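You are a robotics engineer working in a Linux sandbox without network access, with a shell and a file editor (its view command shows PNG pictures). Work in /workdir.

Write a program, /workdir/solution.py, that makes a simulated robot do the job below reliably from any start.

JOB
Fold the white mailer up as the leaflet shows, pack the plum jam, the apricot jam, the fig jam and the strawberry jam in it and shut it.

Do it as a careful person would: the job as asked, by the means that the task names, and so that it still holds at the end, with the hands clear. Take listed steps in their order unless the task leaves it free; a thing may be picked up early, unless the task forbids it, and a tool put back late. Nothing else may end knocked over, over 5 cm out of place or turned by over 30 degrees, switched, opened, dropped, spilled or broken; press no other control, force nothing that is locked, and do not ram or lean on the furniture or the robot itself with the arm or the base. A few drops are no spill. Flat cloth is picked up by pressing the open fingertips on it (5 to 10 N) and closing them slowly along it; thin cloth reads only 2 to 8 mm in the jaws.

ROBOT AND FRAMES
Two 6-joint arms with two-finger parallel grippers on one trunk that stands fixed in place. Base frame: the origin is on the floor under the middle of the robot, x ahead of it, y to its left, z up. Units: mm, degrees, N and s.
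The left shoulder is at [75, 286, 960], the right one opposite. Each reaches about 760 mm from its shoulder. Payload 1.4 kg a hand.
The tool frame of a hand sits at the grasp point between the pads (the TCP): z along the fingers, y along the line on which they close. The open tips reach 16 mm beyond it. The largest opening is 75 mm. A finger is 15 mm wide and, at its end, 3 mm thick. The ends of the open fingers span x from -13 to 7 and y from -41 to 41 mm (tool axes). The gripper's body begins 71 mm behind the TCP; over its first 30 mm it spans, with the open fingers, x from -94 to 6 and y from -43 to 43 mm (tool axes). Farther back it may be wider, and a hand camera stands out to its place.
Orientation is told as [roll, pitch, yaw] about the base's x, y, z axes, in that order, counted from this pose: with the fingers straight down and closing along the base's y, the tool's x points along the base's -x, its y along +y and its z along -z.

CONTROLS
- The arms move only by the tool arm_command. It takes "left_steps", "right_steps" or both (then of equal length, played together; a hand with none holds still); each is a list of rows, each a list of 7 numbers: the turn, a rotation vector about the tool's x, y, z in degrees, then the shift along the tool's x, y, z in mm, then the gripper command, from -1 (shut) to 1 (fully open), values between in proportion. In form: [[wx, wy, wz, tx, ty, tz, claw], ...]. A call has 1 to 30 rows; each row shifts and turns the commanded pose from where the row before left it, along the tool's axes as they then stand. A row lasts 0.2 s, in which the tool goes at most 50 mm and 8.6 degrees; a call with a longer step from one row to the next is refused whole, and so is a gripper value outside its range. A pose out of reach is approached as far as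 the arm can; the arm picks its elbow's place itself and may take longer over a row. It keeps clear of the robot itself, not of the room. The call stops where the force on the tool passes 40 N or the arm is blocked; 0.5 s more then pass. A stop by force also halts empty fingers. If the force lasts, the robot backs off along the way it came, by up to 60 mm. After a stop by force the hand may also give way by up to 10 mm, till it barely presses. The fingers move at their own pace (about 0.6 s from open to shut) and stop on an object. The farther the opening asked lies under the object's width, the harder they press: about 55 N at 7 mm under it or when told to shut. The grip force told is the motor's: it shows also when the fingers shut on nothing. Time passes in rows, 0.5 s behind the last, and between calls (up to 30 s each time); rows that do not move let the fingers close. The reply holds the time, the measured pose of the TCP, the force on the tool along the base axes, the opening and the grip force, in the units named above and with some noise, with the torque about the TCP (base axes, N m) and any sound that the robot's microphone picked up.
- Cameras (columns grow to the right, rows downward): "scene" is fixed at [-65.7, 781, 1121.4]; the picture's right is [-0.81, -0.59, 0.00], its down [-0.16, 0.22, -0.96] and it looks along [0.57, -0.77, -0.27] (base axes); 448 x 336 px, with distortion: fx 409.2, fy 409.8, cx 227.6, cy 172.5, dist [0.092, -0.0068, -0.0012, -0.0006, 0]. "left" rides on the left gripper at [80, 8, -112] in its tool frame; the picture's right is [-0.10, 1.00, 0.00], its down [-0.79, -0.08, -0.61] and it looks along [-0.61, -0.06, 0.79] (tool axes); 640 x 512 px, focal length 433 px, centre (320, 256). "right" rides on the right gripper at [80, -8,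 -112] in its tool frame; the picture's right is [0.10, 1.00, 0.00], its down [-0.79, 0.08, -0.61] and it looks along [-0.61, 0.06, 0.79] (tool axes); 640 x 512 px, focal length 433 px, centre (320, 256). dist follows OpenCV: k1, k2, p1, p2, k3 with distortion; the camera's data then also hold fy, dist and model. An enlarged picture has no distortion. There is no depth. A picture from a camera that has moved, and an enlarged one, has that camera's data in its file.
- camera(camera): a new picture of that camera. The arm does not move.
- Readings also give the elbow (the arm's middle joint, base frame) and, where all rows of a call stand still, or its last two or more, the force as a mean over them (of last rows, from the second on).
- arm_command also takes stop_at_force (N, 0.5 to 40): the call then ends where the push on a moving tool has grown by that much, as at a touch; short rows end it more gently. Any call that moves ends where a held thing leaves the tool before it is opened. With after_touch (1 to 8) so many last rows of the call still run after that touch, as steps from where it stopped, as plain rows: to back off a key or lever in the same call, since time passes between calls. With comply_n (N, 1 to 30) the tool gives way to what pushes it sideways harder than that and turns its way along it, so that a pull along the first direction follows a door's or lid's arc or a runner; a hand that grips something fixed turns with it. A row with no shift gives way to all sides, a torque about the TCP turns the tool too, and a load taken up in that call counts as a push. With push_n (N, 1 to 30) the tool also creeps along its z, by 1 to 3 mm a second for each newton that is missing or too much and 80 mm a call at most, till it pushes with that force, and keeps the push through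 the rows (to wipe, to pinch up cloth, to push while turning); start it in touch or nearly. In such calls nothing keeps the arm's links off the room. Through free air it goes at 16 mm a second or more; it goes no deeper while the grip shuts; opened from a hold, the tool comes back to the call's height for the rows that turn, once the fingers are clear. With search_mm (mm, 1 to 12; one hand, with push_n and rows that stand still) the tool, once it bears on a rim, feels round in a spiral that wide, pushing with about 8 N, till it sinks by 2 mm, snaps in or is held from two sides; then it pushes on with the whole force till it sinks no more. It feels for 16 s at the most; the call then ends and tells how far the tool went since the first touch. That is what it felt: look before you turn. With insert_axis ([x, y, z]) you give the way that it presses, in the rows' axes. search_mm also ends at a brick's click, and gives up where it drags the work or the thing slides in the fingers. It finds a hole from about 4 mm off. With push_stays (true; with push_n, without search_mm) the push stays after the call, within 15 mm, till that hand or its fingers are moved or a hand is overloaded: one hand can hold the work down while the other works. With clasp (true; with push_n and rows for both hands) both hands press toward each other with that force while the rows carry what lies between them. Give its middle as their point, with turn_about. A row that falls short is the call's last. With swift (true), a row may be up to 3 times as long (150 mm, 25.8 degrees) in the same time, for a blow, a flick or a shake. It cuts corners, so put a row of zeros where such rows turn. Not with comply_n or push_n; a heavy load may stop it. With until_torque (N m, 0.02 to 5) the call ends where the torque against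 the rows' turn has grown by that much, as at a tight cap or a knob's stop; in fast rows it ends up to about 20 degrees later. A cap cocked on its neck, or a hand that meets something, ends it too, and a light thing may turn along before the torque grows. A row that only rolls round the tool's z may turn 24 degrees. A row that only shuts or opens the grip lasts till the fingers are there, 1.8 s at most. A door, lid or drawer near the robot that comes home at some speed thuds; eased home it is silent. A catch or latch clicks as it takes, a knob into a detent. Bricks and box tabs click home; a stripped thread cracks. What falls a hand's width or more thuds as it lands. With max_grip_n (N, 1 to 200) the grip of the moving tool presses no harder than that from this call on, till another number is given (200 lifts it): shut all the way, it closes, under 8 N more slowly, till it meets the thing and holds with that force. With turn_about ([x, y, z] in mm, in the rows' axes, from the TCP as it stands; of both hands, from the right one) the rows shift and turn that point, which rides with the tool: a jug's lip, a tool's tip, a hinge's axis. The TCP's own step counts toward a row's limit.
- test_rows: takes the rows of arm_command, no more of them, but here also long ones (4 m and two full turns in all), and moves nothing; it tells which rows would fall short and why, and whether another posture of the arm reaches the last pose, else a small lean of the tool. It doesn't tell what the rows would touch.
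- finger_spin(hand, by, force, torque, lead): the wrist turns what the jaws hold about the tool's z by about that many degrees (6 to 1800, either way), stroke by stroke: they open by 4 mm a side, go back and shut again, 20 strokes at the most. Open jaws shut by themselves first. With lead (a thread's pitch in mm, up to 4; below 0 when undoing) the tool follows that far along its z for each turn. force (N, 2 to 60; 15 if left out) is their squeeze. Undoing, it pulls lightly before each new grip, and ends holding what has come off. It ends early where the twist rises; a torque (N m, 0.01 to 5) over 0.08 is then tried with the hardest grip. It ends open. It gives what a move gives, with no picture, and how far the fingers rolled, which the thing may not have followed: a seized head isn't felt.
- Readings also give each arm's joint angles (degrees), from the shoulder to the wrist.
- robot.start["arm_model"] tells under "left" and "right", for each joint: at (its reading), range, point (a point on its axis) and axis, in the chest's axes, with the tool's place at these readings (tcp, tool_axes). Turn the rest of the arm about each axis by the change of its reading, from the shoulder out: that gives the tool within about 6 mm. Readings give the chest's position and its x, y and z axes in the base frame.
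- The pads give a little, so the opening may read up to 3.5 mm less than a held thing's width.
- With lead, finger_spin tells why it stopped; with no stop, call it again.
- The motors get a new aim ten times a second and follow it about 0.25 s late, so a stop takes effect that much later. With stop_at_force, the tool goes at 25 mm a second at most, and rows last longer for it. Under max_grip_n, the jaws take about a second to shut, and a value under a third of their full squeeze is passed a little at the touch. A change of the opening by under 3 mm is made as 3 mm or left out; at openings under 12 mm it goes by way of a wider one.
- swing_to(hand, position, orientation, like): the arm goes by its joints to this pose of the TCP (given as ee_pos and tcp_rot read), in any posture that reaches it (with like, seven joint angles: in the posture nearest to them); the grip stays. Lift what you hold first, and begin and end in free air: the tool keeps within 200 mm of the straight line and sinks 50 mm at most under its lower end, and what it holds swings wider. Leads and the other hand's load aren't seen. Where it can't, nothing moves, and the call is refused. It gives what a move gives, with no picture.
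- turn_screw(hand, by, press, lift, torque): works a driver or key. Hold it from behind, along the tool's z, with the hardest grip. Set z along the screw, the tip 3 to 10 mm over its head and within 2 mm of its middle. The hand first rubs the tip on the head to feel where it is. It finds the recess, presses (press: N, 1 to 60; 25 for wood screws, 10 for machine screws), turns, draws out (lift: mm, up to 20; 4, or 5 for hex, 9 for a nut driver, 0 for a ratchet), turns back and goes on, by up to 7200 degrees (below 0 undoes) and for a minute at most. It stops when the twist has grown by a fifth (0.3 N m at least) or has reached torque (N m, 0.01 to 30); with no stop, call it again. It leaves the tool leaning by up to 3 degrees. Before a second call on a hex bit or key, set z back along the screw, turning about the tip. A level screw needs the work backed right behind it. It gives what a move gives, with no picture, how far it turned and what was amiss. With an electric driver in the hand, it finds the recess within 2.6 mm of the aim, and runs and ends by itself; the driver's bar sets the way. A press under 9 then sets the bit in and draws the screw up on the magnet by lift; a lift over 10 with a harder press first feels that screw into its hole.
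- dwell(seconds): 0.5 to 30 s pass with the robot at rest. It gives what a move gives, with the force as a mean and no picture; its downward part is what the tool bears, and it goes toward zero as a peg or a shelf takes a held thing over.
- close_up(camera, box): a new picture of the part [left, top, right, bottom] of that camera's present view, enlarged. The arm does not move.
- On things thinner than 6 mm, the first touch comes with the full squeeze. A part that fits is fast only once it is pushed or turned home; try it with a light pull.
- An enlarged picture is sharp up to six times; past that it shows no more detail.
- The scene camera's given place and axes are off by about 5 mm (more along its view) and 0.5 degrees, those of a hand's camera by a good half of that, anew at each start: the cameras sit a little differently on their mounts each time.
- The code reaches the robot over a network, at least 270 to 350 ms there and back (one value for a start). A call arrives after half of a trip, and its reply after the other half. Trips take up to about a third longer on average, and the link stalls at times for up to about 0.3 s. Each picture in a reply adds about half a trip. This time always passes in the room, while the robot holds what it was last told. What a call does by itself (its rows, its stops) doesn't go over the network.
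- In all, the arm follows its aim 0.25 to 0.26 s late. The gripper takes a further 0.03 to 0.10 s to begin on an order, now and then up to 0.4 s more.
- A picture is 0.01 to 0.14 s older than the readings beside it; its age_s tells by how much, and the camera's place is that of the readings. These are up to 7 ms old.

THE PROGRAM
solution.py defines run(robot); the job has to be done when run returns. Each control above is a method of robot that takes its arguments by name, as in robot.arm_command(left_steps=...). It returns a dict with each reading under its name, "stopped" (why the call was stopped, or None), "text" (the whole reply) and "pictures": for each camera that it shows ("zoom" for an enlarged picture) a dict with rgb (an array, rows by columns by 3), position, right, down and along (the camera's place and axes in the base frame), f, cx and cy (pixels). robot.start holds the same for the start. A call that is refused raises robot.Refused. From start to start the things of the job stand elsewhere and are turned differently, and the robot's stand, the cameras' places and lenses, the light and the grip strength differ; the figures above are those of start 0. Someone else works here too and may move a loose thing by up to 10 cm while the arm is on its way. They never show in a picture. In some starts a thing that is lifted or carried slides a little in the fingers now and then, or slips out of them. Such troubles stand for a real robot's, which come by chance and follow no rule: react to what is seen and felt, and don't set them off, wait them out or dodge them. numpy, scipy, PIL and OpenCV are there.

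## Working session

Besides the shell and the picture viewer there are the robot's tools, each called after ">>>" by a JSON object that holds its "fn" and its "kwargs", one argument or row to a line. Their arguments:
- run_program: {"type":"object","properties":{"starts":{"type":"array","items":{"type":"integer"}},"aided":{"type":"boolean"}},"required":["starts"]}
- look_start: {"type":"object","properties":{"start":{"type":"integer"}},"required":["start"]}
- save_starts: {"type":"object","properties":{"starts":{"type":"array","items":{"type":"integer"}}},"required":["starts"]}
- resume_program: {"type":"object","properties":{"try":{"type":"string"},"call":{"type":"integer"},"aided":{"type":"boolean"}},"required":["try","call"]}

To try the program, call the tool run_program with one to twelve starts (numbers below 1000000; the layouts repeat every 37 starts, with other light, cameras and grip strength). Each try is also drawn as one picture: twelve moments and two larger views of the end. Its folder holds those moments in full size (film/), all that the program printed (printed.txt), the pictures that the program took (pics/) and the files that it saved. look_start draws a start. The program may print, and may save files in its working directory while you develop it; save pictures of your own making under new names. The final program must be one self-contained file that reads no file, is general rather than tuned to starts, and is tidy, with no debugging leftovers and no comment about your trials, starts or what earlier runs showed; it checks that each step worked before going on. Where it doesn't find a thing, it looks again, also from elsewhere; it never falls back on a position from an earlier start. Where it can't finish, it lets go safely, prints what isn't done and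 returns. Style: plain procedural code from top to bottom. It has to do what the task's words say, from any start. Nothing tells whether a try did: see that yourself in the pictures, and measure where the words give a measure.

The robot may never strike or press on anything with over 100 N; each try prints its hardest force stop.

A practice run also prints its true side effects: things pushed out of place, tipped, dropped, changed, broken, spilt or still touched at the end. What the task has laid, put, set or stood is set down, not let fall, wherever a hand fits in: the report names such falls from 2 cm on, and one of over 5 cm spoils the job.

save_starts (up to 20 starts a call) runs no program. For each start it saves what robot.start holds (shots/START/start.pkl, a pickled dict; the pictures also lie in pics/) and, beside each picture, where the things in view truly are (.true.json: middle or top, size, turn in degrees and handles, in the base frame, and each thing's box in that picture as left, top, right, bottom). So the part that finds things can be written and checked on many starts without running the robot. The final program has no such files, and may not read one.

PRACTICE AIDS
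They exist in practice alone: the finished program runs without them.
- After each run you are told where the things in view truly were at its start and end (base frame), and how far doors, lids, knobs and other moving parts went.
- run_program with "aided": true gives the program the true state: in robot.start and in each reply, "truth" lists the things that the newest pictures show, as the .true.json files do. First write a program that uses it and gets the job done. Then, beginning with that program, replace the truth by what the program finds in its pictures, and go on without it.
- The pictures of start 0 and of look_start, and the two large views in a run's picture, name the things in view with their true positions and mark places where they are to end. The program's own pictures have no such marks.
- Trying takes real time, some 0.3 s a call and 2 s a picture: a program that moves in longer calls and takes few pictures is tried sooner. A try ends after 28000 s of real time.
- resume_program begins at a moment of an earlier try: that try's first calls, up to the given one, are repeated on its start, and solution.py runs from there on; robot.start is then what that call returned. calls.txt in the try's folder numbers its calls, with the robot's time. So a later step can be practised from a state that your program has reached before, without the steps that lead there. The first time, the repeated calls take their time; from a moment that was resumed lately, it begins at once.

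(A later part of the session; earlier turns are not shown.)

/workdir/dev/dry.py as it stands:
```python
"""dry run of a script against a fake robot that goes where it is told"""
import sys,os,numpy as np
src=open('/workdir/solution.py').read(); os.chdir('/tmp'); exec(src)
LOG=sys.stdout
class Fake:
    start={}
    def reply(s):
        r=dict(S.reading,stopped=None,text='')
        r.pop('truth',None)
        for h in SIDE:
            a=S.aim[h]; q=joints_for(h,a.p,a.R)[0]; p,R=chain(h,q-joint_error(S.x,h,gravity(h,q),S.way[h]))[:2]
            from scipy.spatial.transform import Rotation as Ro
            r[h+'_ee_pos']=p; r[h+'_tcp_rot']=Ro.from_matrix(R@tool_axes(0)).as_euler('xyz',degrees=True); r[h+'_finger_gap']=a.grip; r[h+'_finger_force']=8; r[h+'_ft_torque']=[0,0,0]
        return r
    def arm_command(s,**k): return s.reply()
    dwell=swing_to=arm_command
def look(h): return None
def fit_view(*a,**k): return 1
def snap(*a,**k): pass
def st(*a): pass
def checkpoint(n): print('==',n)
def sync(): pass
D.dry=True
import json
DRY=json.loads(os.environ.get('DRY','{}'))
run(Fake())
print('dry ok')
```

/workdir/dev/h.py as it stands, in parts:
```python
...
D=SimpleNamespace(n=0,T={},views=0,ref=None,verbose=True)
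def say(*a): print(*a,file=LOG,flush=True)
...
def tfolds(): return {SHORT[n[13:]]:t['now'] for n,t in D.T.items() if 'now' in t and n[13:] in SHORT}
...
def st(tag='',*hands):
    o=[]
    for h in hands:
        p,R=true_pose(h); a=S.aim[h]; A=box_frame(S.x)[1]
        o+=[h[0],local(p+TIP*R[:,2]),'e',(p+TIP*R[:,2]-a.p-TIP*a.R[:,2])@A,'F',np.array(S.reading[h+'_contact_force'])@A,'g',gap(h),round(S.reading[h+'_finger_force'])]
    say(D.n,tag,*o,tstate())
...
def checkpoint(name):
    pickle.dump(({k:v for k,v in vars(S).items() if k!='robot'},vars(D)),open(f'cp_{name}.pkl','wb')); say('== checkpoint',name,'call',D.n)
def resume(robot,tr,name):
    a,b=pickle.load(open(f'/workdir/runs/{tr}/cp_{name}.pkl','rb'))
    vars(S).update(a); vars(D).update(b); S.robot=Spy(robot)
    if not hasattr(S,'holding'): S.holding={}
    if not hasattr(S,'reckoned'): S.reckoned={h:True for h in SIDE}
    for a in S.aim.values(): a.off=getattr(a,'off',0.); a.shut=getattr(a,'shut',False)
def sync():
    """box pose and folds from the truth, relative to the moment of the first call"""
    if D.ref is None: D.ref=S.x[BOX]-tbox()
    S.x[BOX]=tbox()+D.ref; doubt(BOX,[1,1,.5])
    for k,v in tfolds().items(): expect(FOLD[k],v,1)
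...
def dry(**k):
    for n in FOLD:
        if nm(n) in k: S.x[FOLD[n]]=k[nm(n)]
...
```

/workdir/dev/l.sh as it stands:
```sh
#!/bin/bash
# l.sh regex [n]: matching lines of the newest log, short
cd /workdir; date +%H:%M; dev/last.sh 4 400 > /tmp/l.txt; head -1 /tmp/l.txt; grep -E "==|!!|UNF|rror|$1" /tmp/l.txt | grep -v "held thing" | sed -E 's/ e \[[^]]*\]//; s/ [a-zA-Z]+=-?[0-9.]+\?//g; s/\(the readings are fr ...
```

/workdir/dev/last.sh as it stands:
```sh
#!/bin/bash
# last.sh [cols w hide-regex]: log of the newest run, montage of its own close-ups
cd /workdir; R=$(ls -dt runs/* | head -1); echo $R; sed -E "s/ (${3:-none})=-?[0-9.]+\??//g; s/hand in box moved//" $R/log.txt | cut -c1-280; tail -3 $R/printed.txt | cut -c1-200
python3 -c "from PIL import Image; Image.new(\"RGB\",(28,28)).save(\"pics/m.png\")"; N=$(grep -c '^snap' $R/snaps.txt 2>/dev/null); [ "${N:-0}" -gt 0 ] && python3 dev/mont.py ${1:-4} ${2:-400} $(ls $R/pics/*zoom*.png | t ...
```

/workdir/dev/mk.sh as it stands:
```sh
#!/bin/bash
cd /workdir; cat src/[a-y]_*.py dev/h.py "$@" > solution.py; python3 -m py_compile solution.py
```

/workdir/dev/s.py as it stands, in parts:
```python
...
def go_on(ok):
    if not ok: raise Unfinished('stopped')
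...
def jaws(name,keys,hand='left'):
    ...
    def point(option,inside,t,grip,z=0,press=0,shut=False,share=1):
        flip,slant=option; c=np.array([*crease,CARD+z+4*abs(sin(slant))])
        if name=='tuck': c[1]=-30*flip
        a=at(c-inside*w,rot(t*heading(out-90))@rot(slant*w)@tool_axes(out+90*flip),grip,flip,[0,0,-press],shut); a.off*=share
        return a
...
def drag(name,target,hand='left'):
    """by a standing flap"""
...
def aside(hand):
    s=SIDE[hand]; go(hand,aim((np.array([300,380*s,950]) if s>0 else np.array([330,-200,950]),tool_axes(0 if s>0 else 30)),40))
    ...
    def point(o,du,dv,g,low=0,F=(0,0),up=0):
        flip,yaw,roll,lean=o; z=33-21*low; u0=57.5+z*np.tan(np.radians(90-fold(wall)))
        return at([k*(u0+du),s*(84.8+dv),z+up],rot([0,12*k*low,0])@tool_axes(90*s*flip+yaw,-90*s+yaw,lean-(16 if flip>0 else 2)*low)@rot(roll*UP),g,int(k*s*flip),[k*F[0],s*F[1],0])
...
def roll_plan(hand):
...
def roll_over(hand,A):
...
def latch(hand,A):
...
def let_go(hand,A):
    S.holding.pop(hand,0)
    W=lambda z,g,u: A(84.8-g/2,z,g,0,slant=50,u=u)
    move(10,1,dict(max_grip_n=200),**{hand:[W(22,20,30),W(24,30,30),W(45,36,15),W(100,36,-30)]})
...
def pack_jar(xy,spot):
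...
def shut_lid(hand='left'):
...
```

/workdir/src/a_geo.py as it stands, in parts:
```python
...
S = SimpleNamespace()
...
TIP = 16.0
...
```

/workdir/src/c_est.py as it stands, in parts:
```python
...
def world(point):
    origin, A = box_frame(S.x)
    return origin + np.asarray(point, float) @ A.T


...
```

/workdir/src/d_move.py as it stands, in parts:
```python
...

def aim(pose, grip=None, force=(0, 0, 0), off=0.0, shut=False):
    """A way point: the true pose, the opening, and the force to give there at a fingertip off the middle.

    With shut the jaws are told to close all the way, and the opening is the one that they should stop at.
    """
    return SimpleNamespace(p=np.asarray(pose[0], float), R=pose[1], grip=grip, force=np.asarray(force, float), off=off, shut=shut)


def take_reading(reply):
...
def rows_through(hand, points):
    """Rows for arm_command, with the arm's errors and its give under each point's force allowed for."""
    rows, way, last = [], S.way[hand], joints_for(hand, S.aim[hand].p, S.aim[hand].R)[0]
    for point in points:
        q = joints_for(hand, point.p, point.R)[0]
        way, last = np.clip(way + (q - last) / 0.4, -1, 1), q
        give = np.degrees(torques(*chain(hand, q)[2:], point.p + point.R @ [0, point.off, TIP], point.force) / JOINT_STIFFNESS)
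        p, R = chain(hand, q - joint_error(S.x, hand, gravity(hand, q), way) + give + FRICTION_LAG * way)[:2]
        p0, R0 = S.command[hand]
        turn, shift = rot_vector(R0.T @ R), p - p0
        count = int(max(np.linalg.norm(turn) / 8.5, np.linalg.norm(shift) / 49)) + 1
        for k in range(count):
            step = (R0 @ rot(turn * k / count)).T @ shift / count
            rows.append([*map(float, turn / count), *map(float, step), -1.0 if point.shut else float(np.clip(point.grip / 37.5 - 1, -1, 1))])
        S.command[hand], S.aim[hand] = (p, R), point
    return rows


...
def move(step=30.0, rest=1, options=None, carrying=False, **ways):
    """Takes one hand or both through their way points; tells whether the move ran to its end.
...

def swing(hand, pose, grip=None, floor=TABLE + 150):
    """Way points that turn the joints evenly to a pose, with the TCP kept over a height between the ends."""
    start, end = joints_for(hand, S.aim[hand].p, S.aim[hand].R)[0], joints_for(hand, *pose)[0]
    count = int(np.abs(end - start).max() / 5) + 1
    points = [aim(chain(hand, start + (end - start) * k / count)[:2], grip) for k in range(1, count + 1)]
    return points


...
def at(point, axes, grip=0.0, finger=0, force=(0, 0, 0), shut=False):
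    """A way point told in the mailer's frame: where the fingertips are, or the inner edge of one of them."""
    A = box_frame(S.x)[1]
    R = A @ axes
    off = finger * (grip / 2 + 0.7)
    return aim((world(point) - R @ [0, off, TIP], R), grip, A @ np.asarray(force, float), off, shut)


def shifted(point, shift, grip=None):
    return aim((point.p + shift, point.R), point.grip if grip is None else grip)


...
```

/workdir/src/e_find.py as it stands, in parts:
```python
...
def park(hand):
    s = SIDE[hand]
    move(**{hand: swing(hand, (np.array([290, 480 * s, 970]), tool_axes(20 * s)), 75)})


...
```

```bash
cd /workdir; sed -E 's/ e \[[^]]*\]//; s/ (fe|be|w)[LR]=-?[0-9.]+\??//g; s/ (front|back|lid|tuck|iL|oL|tL)=-?[0-9.]+\??//g' runs/075*/log.txt | grep -E "^2(3[6-9]|4[0-9]) |!! 24" | cut -c1-200; grep -E "^ *24[5-9]" runs/075*/calls.txt | cut -c1-400; for r in 066 068 069; do echo $r; sed -E 's/ e \[[^]]*\]//; s/ (fe|be|w)[LR]=-?[0-9.]+\??//g; s/ (front|back|lid|tuck)=-?[0-9.]+\??//g; s/ B\[.*//' runs/$r*/log.txt | grep -vE "near|easiest|fit" | cut -c1-170 | head -44; done
```

```text
237 fit r 0.46 hand in box moved [ 3.4  2.7 -0.5] box [395.4 198.8   7. ] true [401. 196.   6.]
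238 beside r [  -0.5 -228.8    5.8] F [-0.9  0.4 -0.6] g 0.0 39 iR=19 B[401. 196.   6.]
239 touch r [  -1.  -211.6    4.2] F [-1.7 -2.4  1.9] g 0.0 38 iR=19 B[401. 196.   6.]
240 lifted r [   0.  -187.8   36.2] F [ 1.8 -1.4  0. ] g 0.0 38 iR=40 tR=9 oR=3 B[401. 196.   6.]
241 up r [ -0.8 -89.  103.5] F [-2.1 -0.8  1.9] g 0.0 39 iR=34 tR=8 oR=73 B[401. 196.   6.]
242 over r [  1.5 -74.   32.9] F [-2.4 -3.4  1.7] g 22.1 1 iR=120 tR=36 oR=90 B[401. 196.   5.]
243 straddle r [  2.  -79.7  30.5] F [0.7 1.5 8.6] g 13.7 7 iR=127 tR=43 oR=90 B[401. 196.   5.]
   !! 244 stopped in row 2 (right hand): the held thing left the tool; the commanded pose is now the measured one
246 slant r [ 26.3 -83.   21.6] F [-0.5 -0.2 -0.8] g 13.7 3 iR=123 tR=51 oR=90 B[409. 193.  10.]
   !! 247 stopped in row 4 (right hand): the held thing left the tool; the commanded pose is now the measured one
   !! 248 stopped in row 2 (right hand): the held thing left the tool; the commanded pose is now the measured one
249 pinch r [ 26.3 -84.6  20.6] F [-1.9  0.1 -0.4] g 8.4 50 iR=121 tR=59 oR=90 B[410. 195.  10.]
245 745.0 s arm_command
246 748.2 s arm_command
247 750.1 s arm_command
248 752.1 s arm_command
249 753.5 s arm_command
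066
068
324 pinch r [ 23.6 -81.8  21.3] F [-6.4 -1.3  1.2] g 8.7 22 iR=110.2 tR=69.9 oR=90.0 oL=89.6 tL=89.2 iL=111.8?
325 light r [ 24.9 -80.4  18.9] F [-3.8  0.1  2.5] g 8.7 22 iR=110.1 tR=70.0 oR=90.2 oL=89.6 tL=89.0 iL=111.8?
326 16 r [ 26.3 -79.6  17.4] F [-7.1  0.4  7.7] g 8.7 22 iR=110.3 tR=69.8 oR=90.0 oL=89.6 tL=88.9 iL=111.8?
327 11 r [ 27.9 -78.8  16.4] F [-10.    0.2  11.8] g 8.7 22 iR=110.4 tR=69.6 oR=90.0 oL=89.6 tL=88.9 iL=111.8?
328 6 r [ 30.  -77.7  15.5] F [-10.2  -1.   16.1] g 9.0 23 iR=110.5 tR=69.6 oR=90.0 oL=89.6 tL=88.9 iL=111.8?
329 2 r [ 30.3 -77.6  14.7] F [-13.5  -1.8  20.6] g 9.0 23 iR=110.2 tR=69.8 oR=90.1 oL=89.6 tL=88.9 iL=111.8?
330 0 r [ 31.4 -77.1  14.3] F [-12.9  -2.   23.1] g 9.0 22 iR=109.9 tR=70.2 oR=90.2 oL=89.6 tL=88.9 iL=111.8?
331 -2 r [ 35. -75.  15.] F [-15.6  -2.8  23.7] g 9.0 23 iR=109.2 tR=70.9 oR=90.3 oL=89.6 tL=88.9 iL=111.8?
332 -2 r [ 34.  -75.4  17.1] F [-4.9 -0.1 18.6] g 9.0 23 iR=108.4 tR=71.7 oR=89.9 oL=89.6 tL=88.7 iL=111.8?
333 -6 r [ 35.5 -75.5  14.6] F [-16.   -3.2  26.8] g 9.0 23 iR=104.2 tR=76.1 oR=90.4 oL=89.6 tL=88.7 iL=111.8?
334 -6 r [ 35.  -75.4  16.5] F [-7.1  0.1 22.4] g 9.0 24 iR=102.1 tR=78.2 oR=89.7 oL=89.6 tL=88.6 iL=111.8?
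   !! 335 heard: click, click
335 -9 r [ 36.4 -75.4  14.4] F [-18.1  -3.4  28.5] g 9.0 24 iR=100.4 tR=79.9 oR=90.4 oL=89.6 tL=88.6 iL=111.8?
336 stay r [ 27.6 -80.1  19.9] F [-0.8  1.7 -0.7] g 9.0 22 iR=100.2 tR=80.1 oR=90.0 oL=89.6 tL=88.6 iL=111.8?
   margin right [479.1 135.5 884.5] (array([ 47.3,  72.9,  13.8,  70.3, 100.2,  22.7]), np.float64(-35.884834344511205))
UNFINISHED the right arm cannot reach where it has to go
069
341 done iR=100.3 tR=78.9 oR=89.7 oL=89.6 tL=87.4 iL=111.8?
drag (1, 0)
346 grip l [-58.2 -30.3  20.2] F [-1.9  1.6  0.5] g 2.5 12 iR=100.3 tR=78.9 oR=89.7 oL=89.6 tL=87.4 iL=111.8?
347 dragged l [-124.  -121.9   24.2] F [-1.   1.2 -0.1] g 2.2 31 iR=100.3 tR=78.9 oR=89.7 oL=89.6 tL=87.4 iL=111.8?
348 off iR=100.3 tR=78.9 oR=89.7 oL=89.6 tL=87.4 iL=111.8?
== checkpoint box call 353
```

```bash
cd /workdir; grep -n "W=lambda" runs/075*/solution.py; grep -n "def latch" -A 16 runs/075*/solution.py | cut -c1-200; grep -l "stay" runs/06*/log.txt; for r in 063 064 065 067; do echo $r; sed -E 's/ e \[[^]]*\]//; s/ (fe|be|w)[LR]=-?[0-9.]+\??//g; s/ (front|back|lid|tuck)=-?[0-9.]+\??//g; s/ B\[.*//' runs/$r*/log.txt | grep -vE "near|easiest|fit" | cut -c1-150 | tail -22; done
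```

```text
1003:    W=lambda z,g=9,u=30,shut=False,F=0: A(89-g,z,g,0,(0,-F),slant=50,u=u,shut=shut)
1018:    W=lambda z,g,u: A(84.8-g/2,z,g,0,slant=50,u=u)
1002:def latch(hand,A):
1003-    W=lambda z,g=9,u=30,shut=False,F=0: A(89-g,z,g,0,(0,-F),slant=50,u=u,shut=shut)
1004-    go_on(move(6,2,**{hand:[W(26,14,shut=False)]})); st('slant',hand)
1005-    go_on(move(4,5,dict(max_grip_n=200),**{hand:[W(24)]})); st('pinch',hand)
1006-    F=0; clicked=False
1007-    for k in range(10):
1008-        felt=np.linalg.norm(S.reading[hand+'_contact_force'])
1009-        F+=np.clip((31-felt)*.5,0,8)
1010-        go_on(move(5,2,**{hand:[W(18,u=30+(felt>22)*(4 if k%2 else -4),F=F)]})); st(round(F),hand)
1011-        clicked='click' in S.reading['text']
1012-        if clicked: break
1013-    go_on(move(5,2,**{hand:[W(18,13,F=F*.7,shut=False)]})); st('eased',hand)
1014-    go_on(move(5,2,**{hand:[W(22,9,shut=False)]})); st('stay',hand)
1015-    S.holding={hand:S.aim[hand]}
1016-def let_go(hand,A):
1017-    S.holding.pop(hand,0)
1018-    W=lambda z,g,u: A(84.8-g/2,z,g,0,slant=50,u=u)
runs/065_start35/log.txt
runs/067_start35/log.txt
runs/068_start35/log.txt
063
287 slant l [21.7 84.1 19. ] F [-1.4  0.9  1.9] g 11.8 3 iR=20.9? oL=90.4 tL=55.3 iL=121.4
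288 pinch l [22.2 86.  20.2] F [ 0.5 -1.9 -2.3] g 9.0 9 iR=20.9? oL=90.4 tL=59.2 iL=120.3
289 pinch l [22.2 86.  20.2] F [ 0.5 -1.8 -2.3] g 9.0 7 iR=20.9? oL=90.4 tL=59.7 iL=119.8
290 (20, 0) l [26.6 85.6 18.2] F [-9.8  1.8 14.4] g 9.8 6 iR=20.9? oL=90.3 tL=76.5 iL=103.8
   !! 291 heard: click, click
291 (16, 3) l [28.5 85.9 16.3] F [-14.    3.6  26.8] g 9.8 7 iR=20.9? oL=90.4 tL=90.5 iL=89.9
292 (14, 8) l [26.  86.9 12.4] F [-9.   1.8 29.7] g 9.8 7 iR=20.9? oL=90.4 tL=90.5 iL=89.9
293 (14, 14) l [24.5 87.5 10.9] F [-7.5  0.8 34.2] g 9.8 7 iR=20.9? oL=90.3 tL=90.5 iL=89.9
295 off iR=20.9 oL=89.6 tL=88.5 iL=90.8
064
   !! 287 stopped in row 3 (left hand): the held thing left the tool; the commanded pose is now the measured one
288 slant l [18.4 86.7 19.6] F [-0.4 -0.2  1.4] g 13.2 3 iR=20.9? oL=90.4 tL=51.6 iL=122.8
289 pinch l [19.4 88.3 20.9] F [ 0.3 -1.9 -2.7] g 8.4 32 iR=20.9? oL=90.4 tL=58.9 iL=120.7
291 (20, 0) l [21.7 88.3 17.6] F [-9.2  3.9 21.6] g 8.7 34 iR=20.9? oL=90.4 tL=59.6 iL=120.0
   !! 292 stopped in row 4 (left hand): the force on the tool passed its limit at 44 N (the readings are from after the stop); the commanded pose is n
UNFINISHED stopped
065
287 slant l [25.  82.3 22.1] F [-0.4  0.5  1.5] g 12.9 4 iR=20.9? oL=90.4 tL=50.5 iL=123.6
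   !! 288 stopped in row 6 (left hand): the held thing left the tool; the commanded pose is now the measured one
290 pinch l [29.4 84.5 25.6] F [-0.5 -0.1 -3. ] g 10.6 6 iR=20.9? oL=90.4 tL=54.7 iL=122.3
291 (20, 0) l [32.6 85.6 22.7] F [-2.3  1.1  6.3] g 9.8 7 iR=20.9? oL=90.4 tL=58.8 iL=120.4
292 (16, 3) l [33.6 86.3 20.3] F [-6.1  1.2 17.8] g 9.8 7 iR=20.9? oL=90.2 tL=65.8 iL=114.1
293 (14, 8) l [32.  87.3 16.4] F [-6.5  0.8 28.1] g 10.1 8 iR=20.9? oL=90.0 tL=71.8 iL=108.3
294 stay l [32.6 86.  21.9] F [-1.4  0.4  0.3] g 9.2 16 iR=20.9? oL=90.0 tL=72.4 iL=107.7
== checkpoint left call 295
299 beside r [   0.8 -230.3    4.1] F [ 1.1 -0.4  1.4] g 0.0 34 iR=20.9 oL=89.9 tL=71.5 iL=108.6
300 touch r [  -0.3 -209.6    4.7] F [-0.8 -1.9  2.6] g 0.0 35 iR=21.5 oL=90.0 tL=71.5 iL=108.6
301 lifted r [   1.8 -187.7   37.4] F [ 1.8 -1.1 -0.7] g 0.0 35 iR=38.0 tR=7.7 oR=4.6 oL=90.0 tL=71.4 iL=108.7
302 up r [  0.1 -89.1 103. ] F [-2.5 -1.9  0.8] g 0.0 35 iR=38.6 tR=9.1 oR=69.3 oL=90.1 tL=71.2 iL=108.9
303 over r [  2.7 -71.4  34.8] F [-3.  -3.1  5. ] g 19.3 2 iR=134.7 tR=22.2 oR=90.4 oL=90.3 tL=71.0 iL=109.1
304 straddle r [  4.5 -77.6  31.6] F [0.5 1.1 8.2] g 13.7 6 iR=127.9 tR=40.3 oR=90.4 oL=90.3 tL=70.9 iL=109.2
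305 slant r [ 24.7 -77.7  23.1] F [ 0.1  3.6 -0.3] g 15.4 2 iR=124.3 tR=47.2 oR=90.4 oL=90.0 tL=69.1 iL=111.0
306 pinch r [ 25.  -80.4  22.3] F [-1.7  1.1 -0.3] g 10.1 7 iR=122.2 tR=55.5 oR=90.4 oL=90.0 tL=68.7 iL=111.3
307 (20, 0) r [ 26.5 -80.2  20.4] F [-4.8 -0.2  3.3] g 9.5 6 iR=120.3 tR=58.8 oR=90.4 oL=90.0 tL=68.6 iL=111.4
308 (16, 3) r [ 27.3 -80.6  17.5] F [-3.7  0.8  9.9] g 9.5 5 iR=119.0 tR=60.6 oR=90.4 oL=90.0 tL=68.5 iL=111.5
309 (14, 8) r [ 26.7 -80.8  15. ] F [-4.   1.6 18.4] g 9.5 5 iR=114.0 tR=65.9 oR=90.1 oL=90.0 tL=68.4 iL=111.6
310 stay r [ 28.4 -80.6  19.4] F [-0.2  3.2  1.1] g 9.0 18 iR=113.3 tR=66.6 oR=90.1 oL=90.0 tL=68.2 iL=111.8
== checkpoint rolls call 311
067
312 light l [31.5 83.4 20.7] F [-0.5 -0.2  4.3] g 9.8 6 iR=113.8 tR=66.1 oR=90.1 oL=90.1 tL=67.4 iL=111.8?
   !! 313 heard: click, click
313 (16, 3) l [32.2 83.4 18.1] F [-5.2  0.8 15.8] g 9.8 5 iR=113.9 tR=66.0 oR=90.1 oL=89.7 tL=80.1 iL=111.8?
314 (14, 8) l [32.  83.4 17.4] F [-8.   2.  23.1] g 10.1 5 iR=113.9 tR=65.9 oR=90.1 oL=89.7 tL=81.6 iL=111.8?
315 10.5 l [33.  83.1 16.9] F [-8.4  1.  22.8] g 11.2 2 iR=114.0 tR=65.9 oR=90.1 oL=90.4 tL=89.0 iL=111.8?
316 13 l [33.5 82.1 17.9] F [-1.3 -1.5 16.4] g 14.0 0 iR=114.0 tR=65.9 oR=90.2 oL=89.6 tL=89.0 iL=111.8?
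317 stay l [30.4 83.8 19.9] F [ 1.2 -0.4 -2.1] g 9.2 20 iR=114.1 tR=65.8 oR=90.2 oL=89.6 tL=89.3 iL=111.8?
318 light r [ 28.8 -84.   19.1] F [-2.2  0.6  1.3] g 9.0 6 iR=114.4 tR=65.5 oR=90.2 oL=89.6 tL=89.2 iL=111.8?
319 (16, 3) r [ 28.8 -83.4  16.9] F [-4.7 -1.7  7.6] g 9.2 4 iR=114.4 tR=65.4 oR=90.3 oL=89.6 tL=89.2 iL=111.8?
320 (14, 8) r [ 28.  -83.6  14.3] F [-3.7  0.7 17.1] g 9.2 5 iR=109.2 tR=70.9 oR=89.9 oL=89.6 tL=89.2 iL=111.8?
321 10.5 r [ 28.7 -81.9  14.3] F [-6.6 -1.6 17.2] g 12.9 4 iR=106.5 tR=69.0 oR=90.3 oL=89.6 tL=89.2 iL=111.8?
322 13 r [ 29.3 -80.3  14.4] F [-3.9 -0.3 15.5] g 17.6 5 iR=94.0 tR=76.2 oR=89.5 oL=89.6 tL=89.1 iL=111.8?
323 stay r [ 30.3 -82.7  19.3] F [1.4 0.6 0.4] g 8.7 23 iR=109.8 tR=70.2 oR=90.0 oL=89.7 tL=89.2 iL=111.8?
== checkpoint rolls call 323
```

```bash
cd /workdir; cat > dev/e11.py <<'EOF'
def grip_test(hand,mx,g,n=6):
    c=-1. if g<0 else g/37.5-1
    r=S.robot.arm_command(**{hand+'_steps':[[0,0,0,0,0,0,c]]*n},max_grip_n=mx); take_reading(r)
    return f"{r[hand+'_finger_gap']}/{r[hand+'_finger_force']}"
def run(robot):
    resume(robot,'075_start35','rolled'); sync()
    hand='right'; A,_=roll_plan('right')
    W=lambda z,g=9,u=30,shut=False,F=0: A(89-g,z,g,0,(0,-F),slant=50,u=u,shut=shut)
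    move(6,2,**{hand:[W(26,14)]}); st('slant',hand)
    for mx,g in ((7,-1),(4,-1),(2,-1),(7,9),(5,8),(3,8),(200,10.5),(200,10),(200,9.5),(200,9),(7,-1),(4,-1),(7,9),(5,8),(200,10),(10,-1),(14,-1)):
        a=grip_test(hand,200,14,3); b=grip_test(hand,mx,g); c=grip_test(hand,mx,g,3); c2=grip_test(hand,mx,g,3)
        say(mx,g,'open',a,'->',b,c,c2,round(tfolds()[('top',-1)]))
EOF
dev/mk.sh dev/s.py dev/e11.py
```

```text
(no output)
```

>>> {"fn": "resume_program", "kwargs": {
  "try": "075_start35",
  "call": 243,
  "aided": true
}}

```text
start 35: the program ran to its end; ended at 869 s after 69 calls; force stops 0; side effects: jam box right side is still touched; jam box right inner is still touched; jam box left front ear is still touched; picture: runs/076_start35/film.png
truly, at the start (base frame, mm): white mailer middle [388.0, 149.0, 771.0], turned -86.0 degrees; plum jam middle [497.0, -108.0, 799.0], turned -120.0 degrees; white mailer inside top [392.0, 149.0, 773.0], turned -86.0 degrees; apricot jam middle [443.0, -167.0, 799.0], turned -144.0 degrees; fig jam middle [502.0, -221.0, 799.0], turned -120.0 degrees; strawberry jam middle [556.0, -162.0, 799.0], turned -144.0 degrees; white mailer front wall middle [300.0, 142.0, 771.0], turned to 0.0 degrees (shut 90.0, open 0.0); white mailer right front ear middle [309.0, 32.0, 771.0], turned to -0.0 degrees (shut 90.0, open 0.0); white mailer right inner wall middle [402.0, -40.0, 771.0], turned to 0.0 degrees (shut 90.0, open 0.0); white mailer right wall top middle [400.0, -6.0, 771.0], turned to 0.0 degrees (shut 90.0, open 0.0); white mailer right outer wall middle [397.0, 29.0, 771.0], turned to -0.0 degrees (shut 90.0, open 0.0); jam tray middle [499.0, -164.0, 776.0], turned -132.0 degrees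; white mailer left front ear middle [293.0, 252.0, 771.0], turned to -0.0 degrees (shut 90.0, open 0.0); white mailer left outer wall middle [379.0, 268.0, 771.0], turned to -0.0 degrees (shut 90.0, open 0.0); white mailer back wall middle [477.0, 155.0, 771.0], turned to -0.0 degrees (shut 90.0, open 0.0); white mailer right back ear middle [484.0, 45.0, 771.0], turned to 0.0 degrees (shut 90.0, open 0.0)
truly, at the end (base frame, mm): white mailer middle [411.0, 195.0, 771.0], turned -82.0 degrees; apricot jam middle [443.0, -167.0, 799.0], turned -144.0 degrees; white mailer right inner wall middle [423.0, 114.0, 807.0], turned to 120.0 degrees (shut 90.0, open 0.0); white mailer right outer wall middle [424.0, 108.0, 803.0], turned to 90.4 degrees (shut 90.0, open 0.0); white mailer right wall top middle [423.0, 112.0, 836.0], turned to 59.5 degrees (shut 90.0, open 0.0); white mailer right front ear middle [390.0, 106.0, 803.0], turned to 90.0 degrees (shut 90.0, open 0.0); white mailer left front ear middle [365.0, 275.0, 803.0], turned to 88.2 degrees (shut 90.0, open 0.0); white mailer left outer wall middle [394.0, 314.0, 772.0], turned to 0.1 degrees (shut 90.0, open 0.0); white mailer front wall middle [352.0, 187.0, 803.0], turned to 85.8 degrees (shut 90.0, open 0.0); white mailer back wall middle [468.0, 204.0, 803.0], turned to 89.7 degrees (shut 90.0, open 0.0); white mailer left wall top middle [389.0, 349.0, 772.0], turned to -0.9 degrees (shut 90.0, open 0.0); white mailer left lid wing middle [503.0, 295.0, 871.0], turned to 69.5 degrees (shut 90.0, open 0.0); white mailer right lid wing middle [526.0, 135.0, 873.0], turned to 92.2 degrees (shut 90.0, open 0.0); white mailer left inner wall middle [384.0, 381.0, 781.0], turned to 17.7 degrees (shut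 90.0, open 0.0); white mailer lid middle [521.0, 212.0, 850.0], turned to -73.5 degrees (shut 90.0, open 0.0); white mailer tuck flap middle [572.0, 219.0, 894.0], turned to 77.8 degrees (shut 90.0, open 0.0)
truly, parts that move: white mailer front wall turns from 90 (shut) to 0 (open) degrees: 0 at the start, 0 to 162.4 on the way, 85.8 at the end; white mailer right front ear turns from 90 (shut) to 0 (open) degrees: -0 at the start, -77 to 167.9 on the way, 90 at the end; white mailer right inner wall turns from 90 (shut) to 0 (open) degrees: 0 at the start, 0 to 126.7 on the way, 120 at the end; white mailer right wall top turns from 90 (shut) to 0 (open) degrees: 0 at the start, -0.1 to 59.6 on the way, 59.5 at the end; white mailer right outer wall turns from 90 (shut) to 0 (open) degrees: -0 at the start, -0 to 90.5 on the way, 90.4 at the end; white mailer left front ear turns from 90 (shut) to 0 (open) degrees: -0 at the start, -77 to 166.5 on the way, 88.2 at the end; white mailer left outer wall turns from 90 (shut) to 0 (open) degrees: -0 at the start, -1 to 0.6 on the way, 0.1 at the end; white mailer back wall turns from 90 (shut) to 0 (open) degrees: -0 at the start, -0.1 to 160.5 on the way, 89.7 at the end
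```

```bash
cd /workdir; dev/l.sh 'open|slant' 90
```

```text
21:10
runs/076_start35
244 slant r [ 23.7 -83.1  21. ] F [-1.   1.6 -0.9] g 13.7 4 front=85 feR=90 iR=123 tR=51 oR=90 feL=75 back=91 beL=88 B[408. 194.   9.]
7 -1 open 13.4/3.3 -> 10.4/6.2 10.1/5.7 10.1/4.8 58
4 -1 open 14.3/1.1 -> 8.7/31.2 8.7/30.8 8.7/31.3 58
2 -1 open 14.0/1.0 -> 10.6/4.8 10.6/4.0 10.4/3.9 57
7 9 open 13.7/1.5 -> 9.8/9.0 9.5/7.4 9.5/7.2 60
5 8 open 13.7/0.9 -> 9.0/24.5 9.0/24.4 9.0/24.4 59
3 8 open 14.0/0.5 -> 8.7/35.0 8.7/35.0 8.7/35.2 58
200 10.5 open 14.0/0.5 -> 10.4/4.6 10.4/4.2 10.4/4.0 57
200 10 open 12.0/2.4 -> 13.7/0.4 10.4/4.3 10.1/3.9 57
200 9.5 open 14.3/1.1 -> 9.8/6.7 9.5/5.3 9.5/5.1 59
200 9 open 13.7/1.3 -> 8.4/49.8 8.4/49.5 8.4/50.3 58
7 -1 open 12.6/2.4 -> 10.4/4.6 8.7/20.6 8.7/20.3 59
4 -1 open 14.0/1.3 -> 10.6/3.6 10.6/3.4 10.4/2.8 57
7 9 open 13.7/1.6 -> 8.4/50.3 8.4/50.3 8.4/49.8 58
5 8 open 13.2/0.8 -> 9.5/7.1 9.5/5.6 9.2/5.5 59
200 10 open 14.6/1.6 -> 9.8/5.5 9.8/4.6 9.5/4.2 59
10 -1 open 13.7/0.9 -> 9.5/7.0 8.7/30.1 8.7/30.2 59
14 -1 open 13.7/0.8 -> 9.0/11.8 9.0/12.1 9.0/12.0 60
```

```bash
cd /workdir; python3 - <<'EOF'
s=open('src/d_move.py').read()
s=s.replace('''def aim(pose, grip=None, force=(0, 0, 0), off=0.0, shut=False):
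    """A way point: the true pose, the opening, and the force to give there at a fingertip off the middle.
''','''def aim(pose, grip=None, force=(0, 0, 0), off=(0, 0, TIP), shut=False):
    """A way point: the true pose, the opening, and the force to give there at a point of the tool.
''')
s=s.replace("grip=grip, force=np.asarray(force, float), off=off, shut=shut)","grip=grip, force=np.asarray(force, float),\n                           off=np.asarray(off, float), shut=shut)")
s=s.replace("point.p + point.R @ [0, point.off, TIP], point.force)","point.p + point.R @ point.off, point.force)")
s=s.replace('''    off = finger * (grip / 2 + 0.7)
    return aim((world(point) - R @ [0, off, TIP], R), grip, A @ np.asarray(force, float), off, shut)''','''    off = [0, finger * (grip / 2 + 0.7), TIP]
    return aim((world(point) - R @ off, R), grip, A @ np.asarray(force, float), off, shut)''')
s=s.replace('''def swing(hand''','''def grip(hand, opening, limit=200, shut=False, rows=4):
    """Moves the jaws alone."""
    last = S.aim[hand]
    S.aim[hand] = aim((last.p, last.R), opening, last.force, last.off, shut)
    take_reading(S.robot.arm_command(**{hand + '_steps': [[0.0] * 6 + [-1.0 if shut else opening / 37.5 - 1]] * rows}, max_grip_n=limit))


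def swing(hand''')
s=s.replace("def grip(hand,","def set_jaws(hand,")
open('src/d_move.py','w').write(s)
s=open('dev/h.py').read()
s=s.replace("for a in S.aim.values(): a.off=getattr(a,'off',0.); a.shut=getattr(a,'shut',False)","for a in S.aim.values():\n        if np.ndim(a.off)==0: a.off=np.array([0,a.off,TIP])")
open('dev/h.py','w').write(s)
s=open('dev/s.py').read()
s=s.replace("a.off*=share","a.off[1]*=share")
i=s.index("def latch(hand,A):"); j=s.index("def let_go")
s=s[:i]+'''def latch(hand,A):
    def W(z,g=9.5,u=30,F=0):
        a=A(89-g,z,g,0,(0,-F),slant=50,u=u); a.off=np.array([6,0,-66.]); return a
    go_on(move(6,2,**{hand:[W(26,14)]})); st('slant',hand)
    clicked=False
    for attempt in range(3):
        set_jaws(hand,9.5,rows=6); st('pinch',hand)
        for k,F in enumerate((4,10,16,21,25,28,30,30)):
            go_on(move(5,2,**{hand:[W(19,u=30+(F>12)*(3 if k%2 else -3),F=F)]})); st(round(F),hand)
            clicked='click' in S.reading['text']
            if clicked or np.linalg.norm(S.reading[hand+'_contact_force'])>32: break
        set_jaws(hand,13); st('eased',hand)
        go_on(move(5,2,**{hand:[W(24,13)]})); st('up',hand)
        if clicked: break
    set_jaws(hand,10); st('stay',hand)
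    S.holding={hand:S.aim[hand]}
'''+s[j:]
open('dev/s.py','w').write(s)
EOF
cat > dev/e11.py <<'EOF'
def run(robot):
    resume(robot,'075_start35','rolled'); sync()
    try:
        B,_=roll_plan('right'); latch('right',B); dry(oR=90,tR=90,iR=90)
        a=S.aim['left']; move(15,left=[shifted(a,[0,0,15]),shifted(a,[0,0,65])]); sync()
        A,_=roll_plan('left'); roll_over('left',A); checkpoint('rolled'); latch('left',A); dry(oL=90,tL=90,iL=90); let_go('right',B); park('right'); let_go('left',A); sync(); checkpoint('box')
        drag('front',(400,100,52)); aside('left')
        for n,spot in (('plum',(29,32)),('strawberry',(29,-32)),('apricot',(-22,32)),('fig',(-22,-32))):
            pack_jar(np.array(D.T[n+' jam']['centre'][:2]),spot)
        park('right'); checkpoint('jars'); shut_lid(); checkpoint('shut')
    except Unfinished as e: say('UNFINISHED',e)
EOF
dev/mk.sh dev/s.py dev/e11.py;  python3 dev/dry.py | grep -vE "easiest|near|plu" | cut -c1-150 | tail -40
```

```text
== rolled
== box
drag (1, 0)
== jars
== shut
dry ok
```

>>> {"fn": "resume_program", "kwargs": {
  "try": "075_start35",
  "call": 243,
  "aided": true
}}

```text
start 35: the program ran to its end; ended at 1090 s after 153 calls; force stops 1, the hardest at 45 N; side effects: jam box lid is still touched; jam box flap is still touched; jam box left inner is still touched; jam box left dust is still touched; picture: runs/077_start35/film.png
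truly, at the start (base frame, mm): white mailer middle [388.0, 149.0, 771.0], turned -86.0 degrees; plum jam middle [497.0, -108.0, 799.0], turned -120.0 degrees; white mailer inside top [392.0, 149.0, 773.0], turned -86.0 degrees; apricot jam middle [443.0, -167.0, 799.0], turned -144.0 degrees; fig jam middle [502.0, -221.0, 799.0], turned -120.0 degrees; strawberry jam middle [556.0, -162.0, 799.0], turned -144.0 degrees; white mailer front wall middle [300.0, 142.0, 771.0], turned to 0.0 degrees (shut 90.0, open 0.0); white mailer right front ear middle [309.0, 32.0, 771.0], turned to -0.0 degrees (shut 90.0, open 0.0); white mailer right inner wall middle [402.0, -40.0, 771.0], turned to 0.0 degrees (shut 90.0, open 0.0); white mailer right wall top middle [400.0, -6.0, 771.0], turned to 0.0 degrees (shut 90.0, open 0.0); white mailer right outer wall middle [397.0, 29.0, 771.0], turned to -0.0 degrees (shut 90.0, open 0.0); jam tray middle [499.0, -164.0, 776.0], turned -132.0 degrees; white mailer left front ear middle [293.0, 252.0, 771.0], turned to -0.0 degrees (shut 90.0, open 0.0); white mailer left outer wall middle [379.0, 268.0, 771.0], turned to -0.0 degrees (shut 90.0, open 0.0); white mailer back wall middle [477.0, 155.0, 771.0], turned to -0.0 degrees (shut 90.0, open 0.0); white mailer right back ear middle [484.0, 45.0, 771.0], turned to 0.0 degrees (shut 90.0, open 0.0)
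truly, at the end (base frame, mm): white mailer middle [360.0, -34.0, 771.0], turned -35.0 degrees; plum jam middle [348.0, 12.0, 796.0], turned -89.0 degrees; apricot jam middle [324.0, -27.0, 796.0], turned -106.0 degrees; white mailer lid middle [412.0, 41.0, 876.0], turned to -44.1 degrees (shut 90.0, open 0.0); white mailer left lid wing middle [329.0, 83.0, 888.0], turned to 50.2 degrees (shut 90.0, open 0.0); white mailer tuck flap middle [421.0, 54.0, 935.0], turned to 93.4 degrees (shut 90.0, open 0.0); white mailer back wall middle [392.0, 12.0, 803.0], turned to 92.4 degrees (shut 90.0, open 0.0); white mailer left back ear middle [304.0, 42.0, 801.0], turned to 81.3 degrees (shut 90.0, open 0.0); white mailer right lid wing middle [465.0, -16.0, 892.0], turned to 92.1 degrees (shut 90.0, open 0.0); white mailer left front ear middle [268.0, -12.0, 803.0], turned to 82.4 degrees (shut 90.0, open 0.0); white mailer right back ear middle [447.0, -58.0, 801.0], turned to 89.1 degrees (shut 90.0, open 0.0); white mailer left outer wall middle [261.0, 34.0, 772.0], turned to 0.1 degrees (shut 90.0, open 0.0); white mailer right inner wall middle [446.0, -94.0, 840.0], turned to 69.2 degrees (shut 90.0, open 0.0); white mailer front wall middle [326.0, -83.0, 803.0], turned to 87.4 degrees (shut 90.0, open 0.0); white mailer left wall top middle [232.0, 54.0, 772.0], turned to 1.9 degrees (shut 90.0, open 0.0); white mailer left inner wall middle [209.0, 70.0, 790.0], turned to 34.6 degrees (shut 90.0, open 0.0)
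truly, parts that move: white mailer front wall turns from 90 (shut) to 0 (open) degrees: 0 at the start, 0 to 88.7 on the way, 87.4 at the end; white mailer right front ear turns from 90 (shut) to 0 (open) degrees: -0 at the start, -0 to 90 on the way, 84.4 at the end; white mailer right inner wall turns from 90 (shut) to 0 (open) degrees: 0 at the start, 0 to 126.7 on the way, 69.2 at the end; white mailer right wall top turns from 90 (shut) to 0 (open) degrees: 0 at the start, 0 to 62.4 on the way, 35.4 at the end; white mailer right outer wall turns from 90 (shut) to 0 (open) degrees: -0 at the start, -0 to 90.5 on the way, 43.3 at the end; white mailer left front ear turns from 90 (shut) to 0 (open) degrees: -0 at the start, -0 to 86.9 on the way, 82.4 at the end; white mailer left outer wall turns from 90 (shut) to 0 (open) degrees: -0 at the start, -0.1 to 7.6 on the way, 0.1 at the end; white mailer back wall turns from 90 (shut) to 0 (open) degrees: -0 at the start, -0 to 92.4 on the way, 92.4 at the end
```

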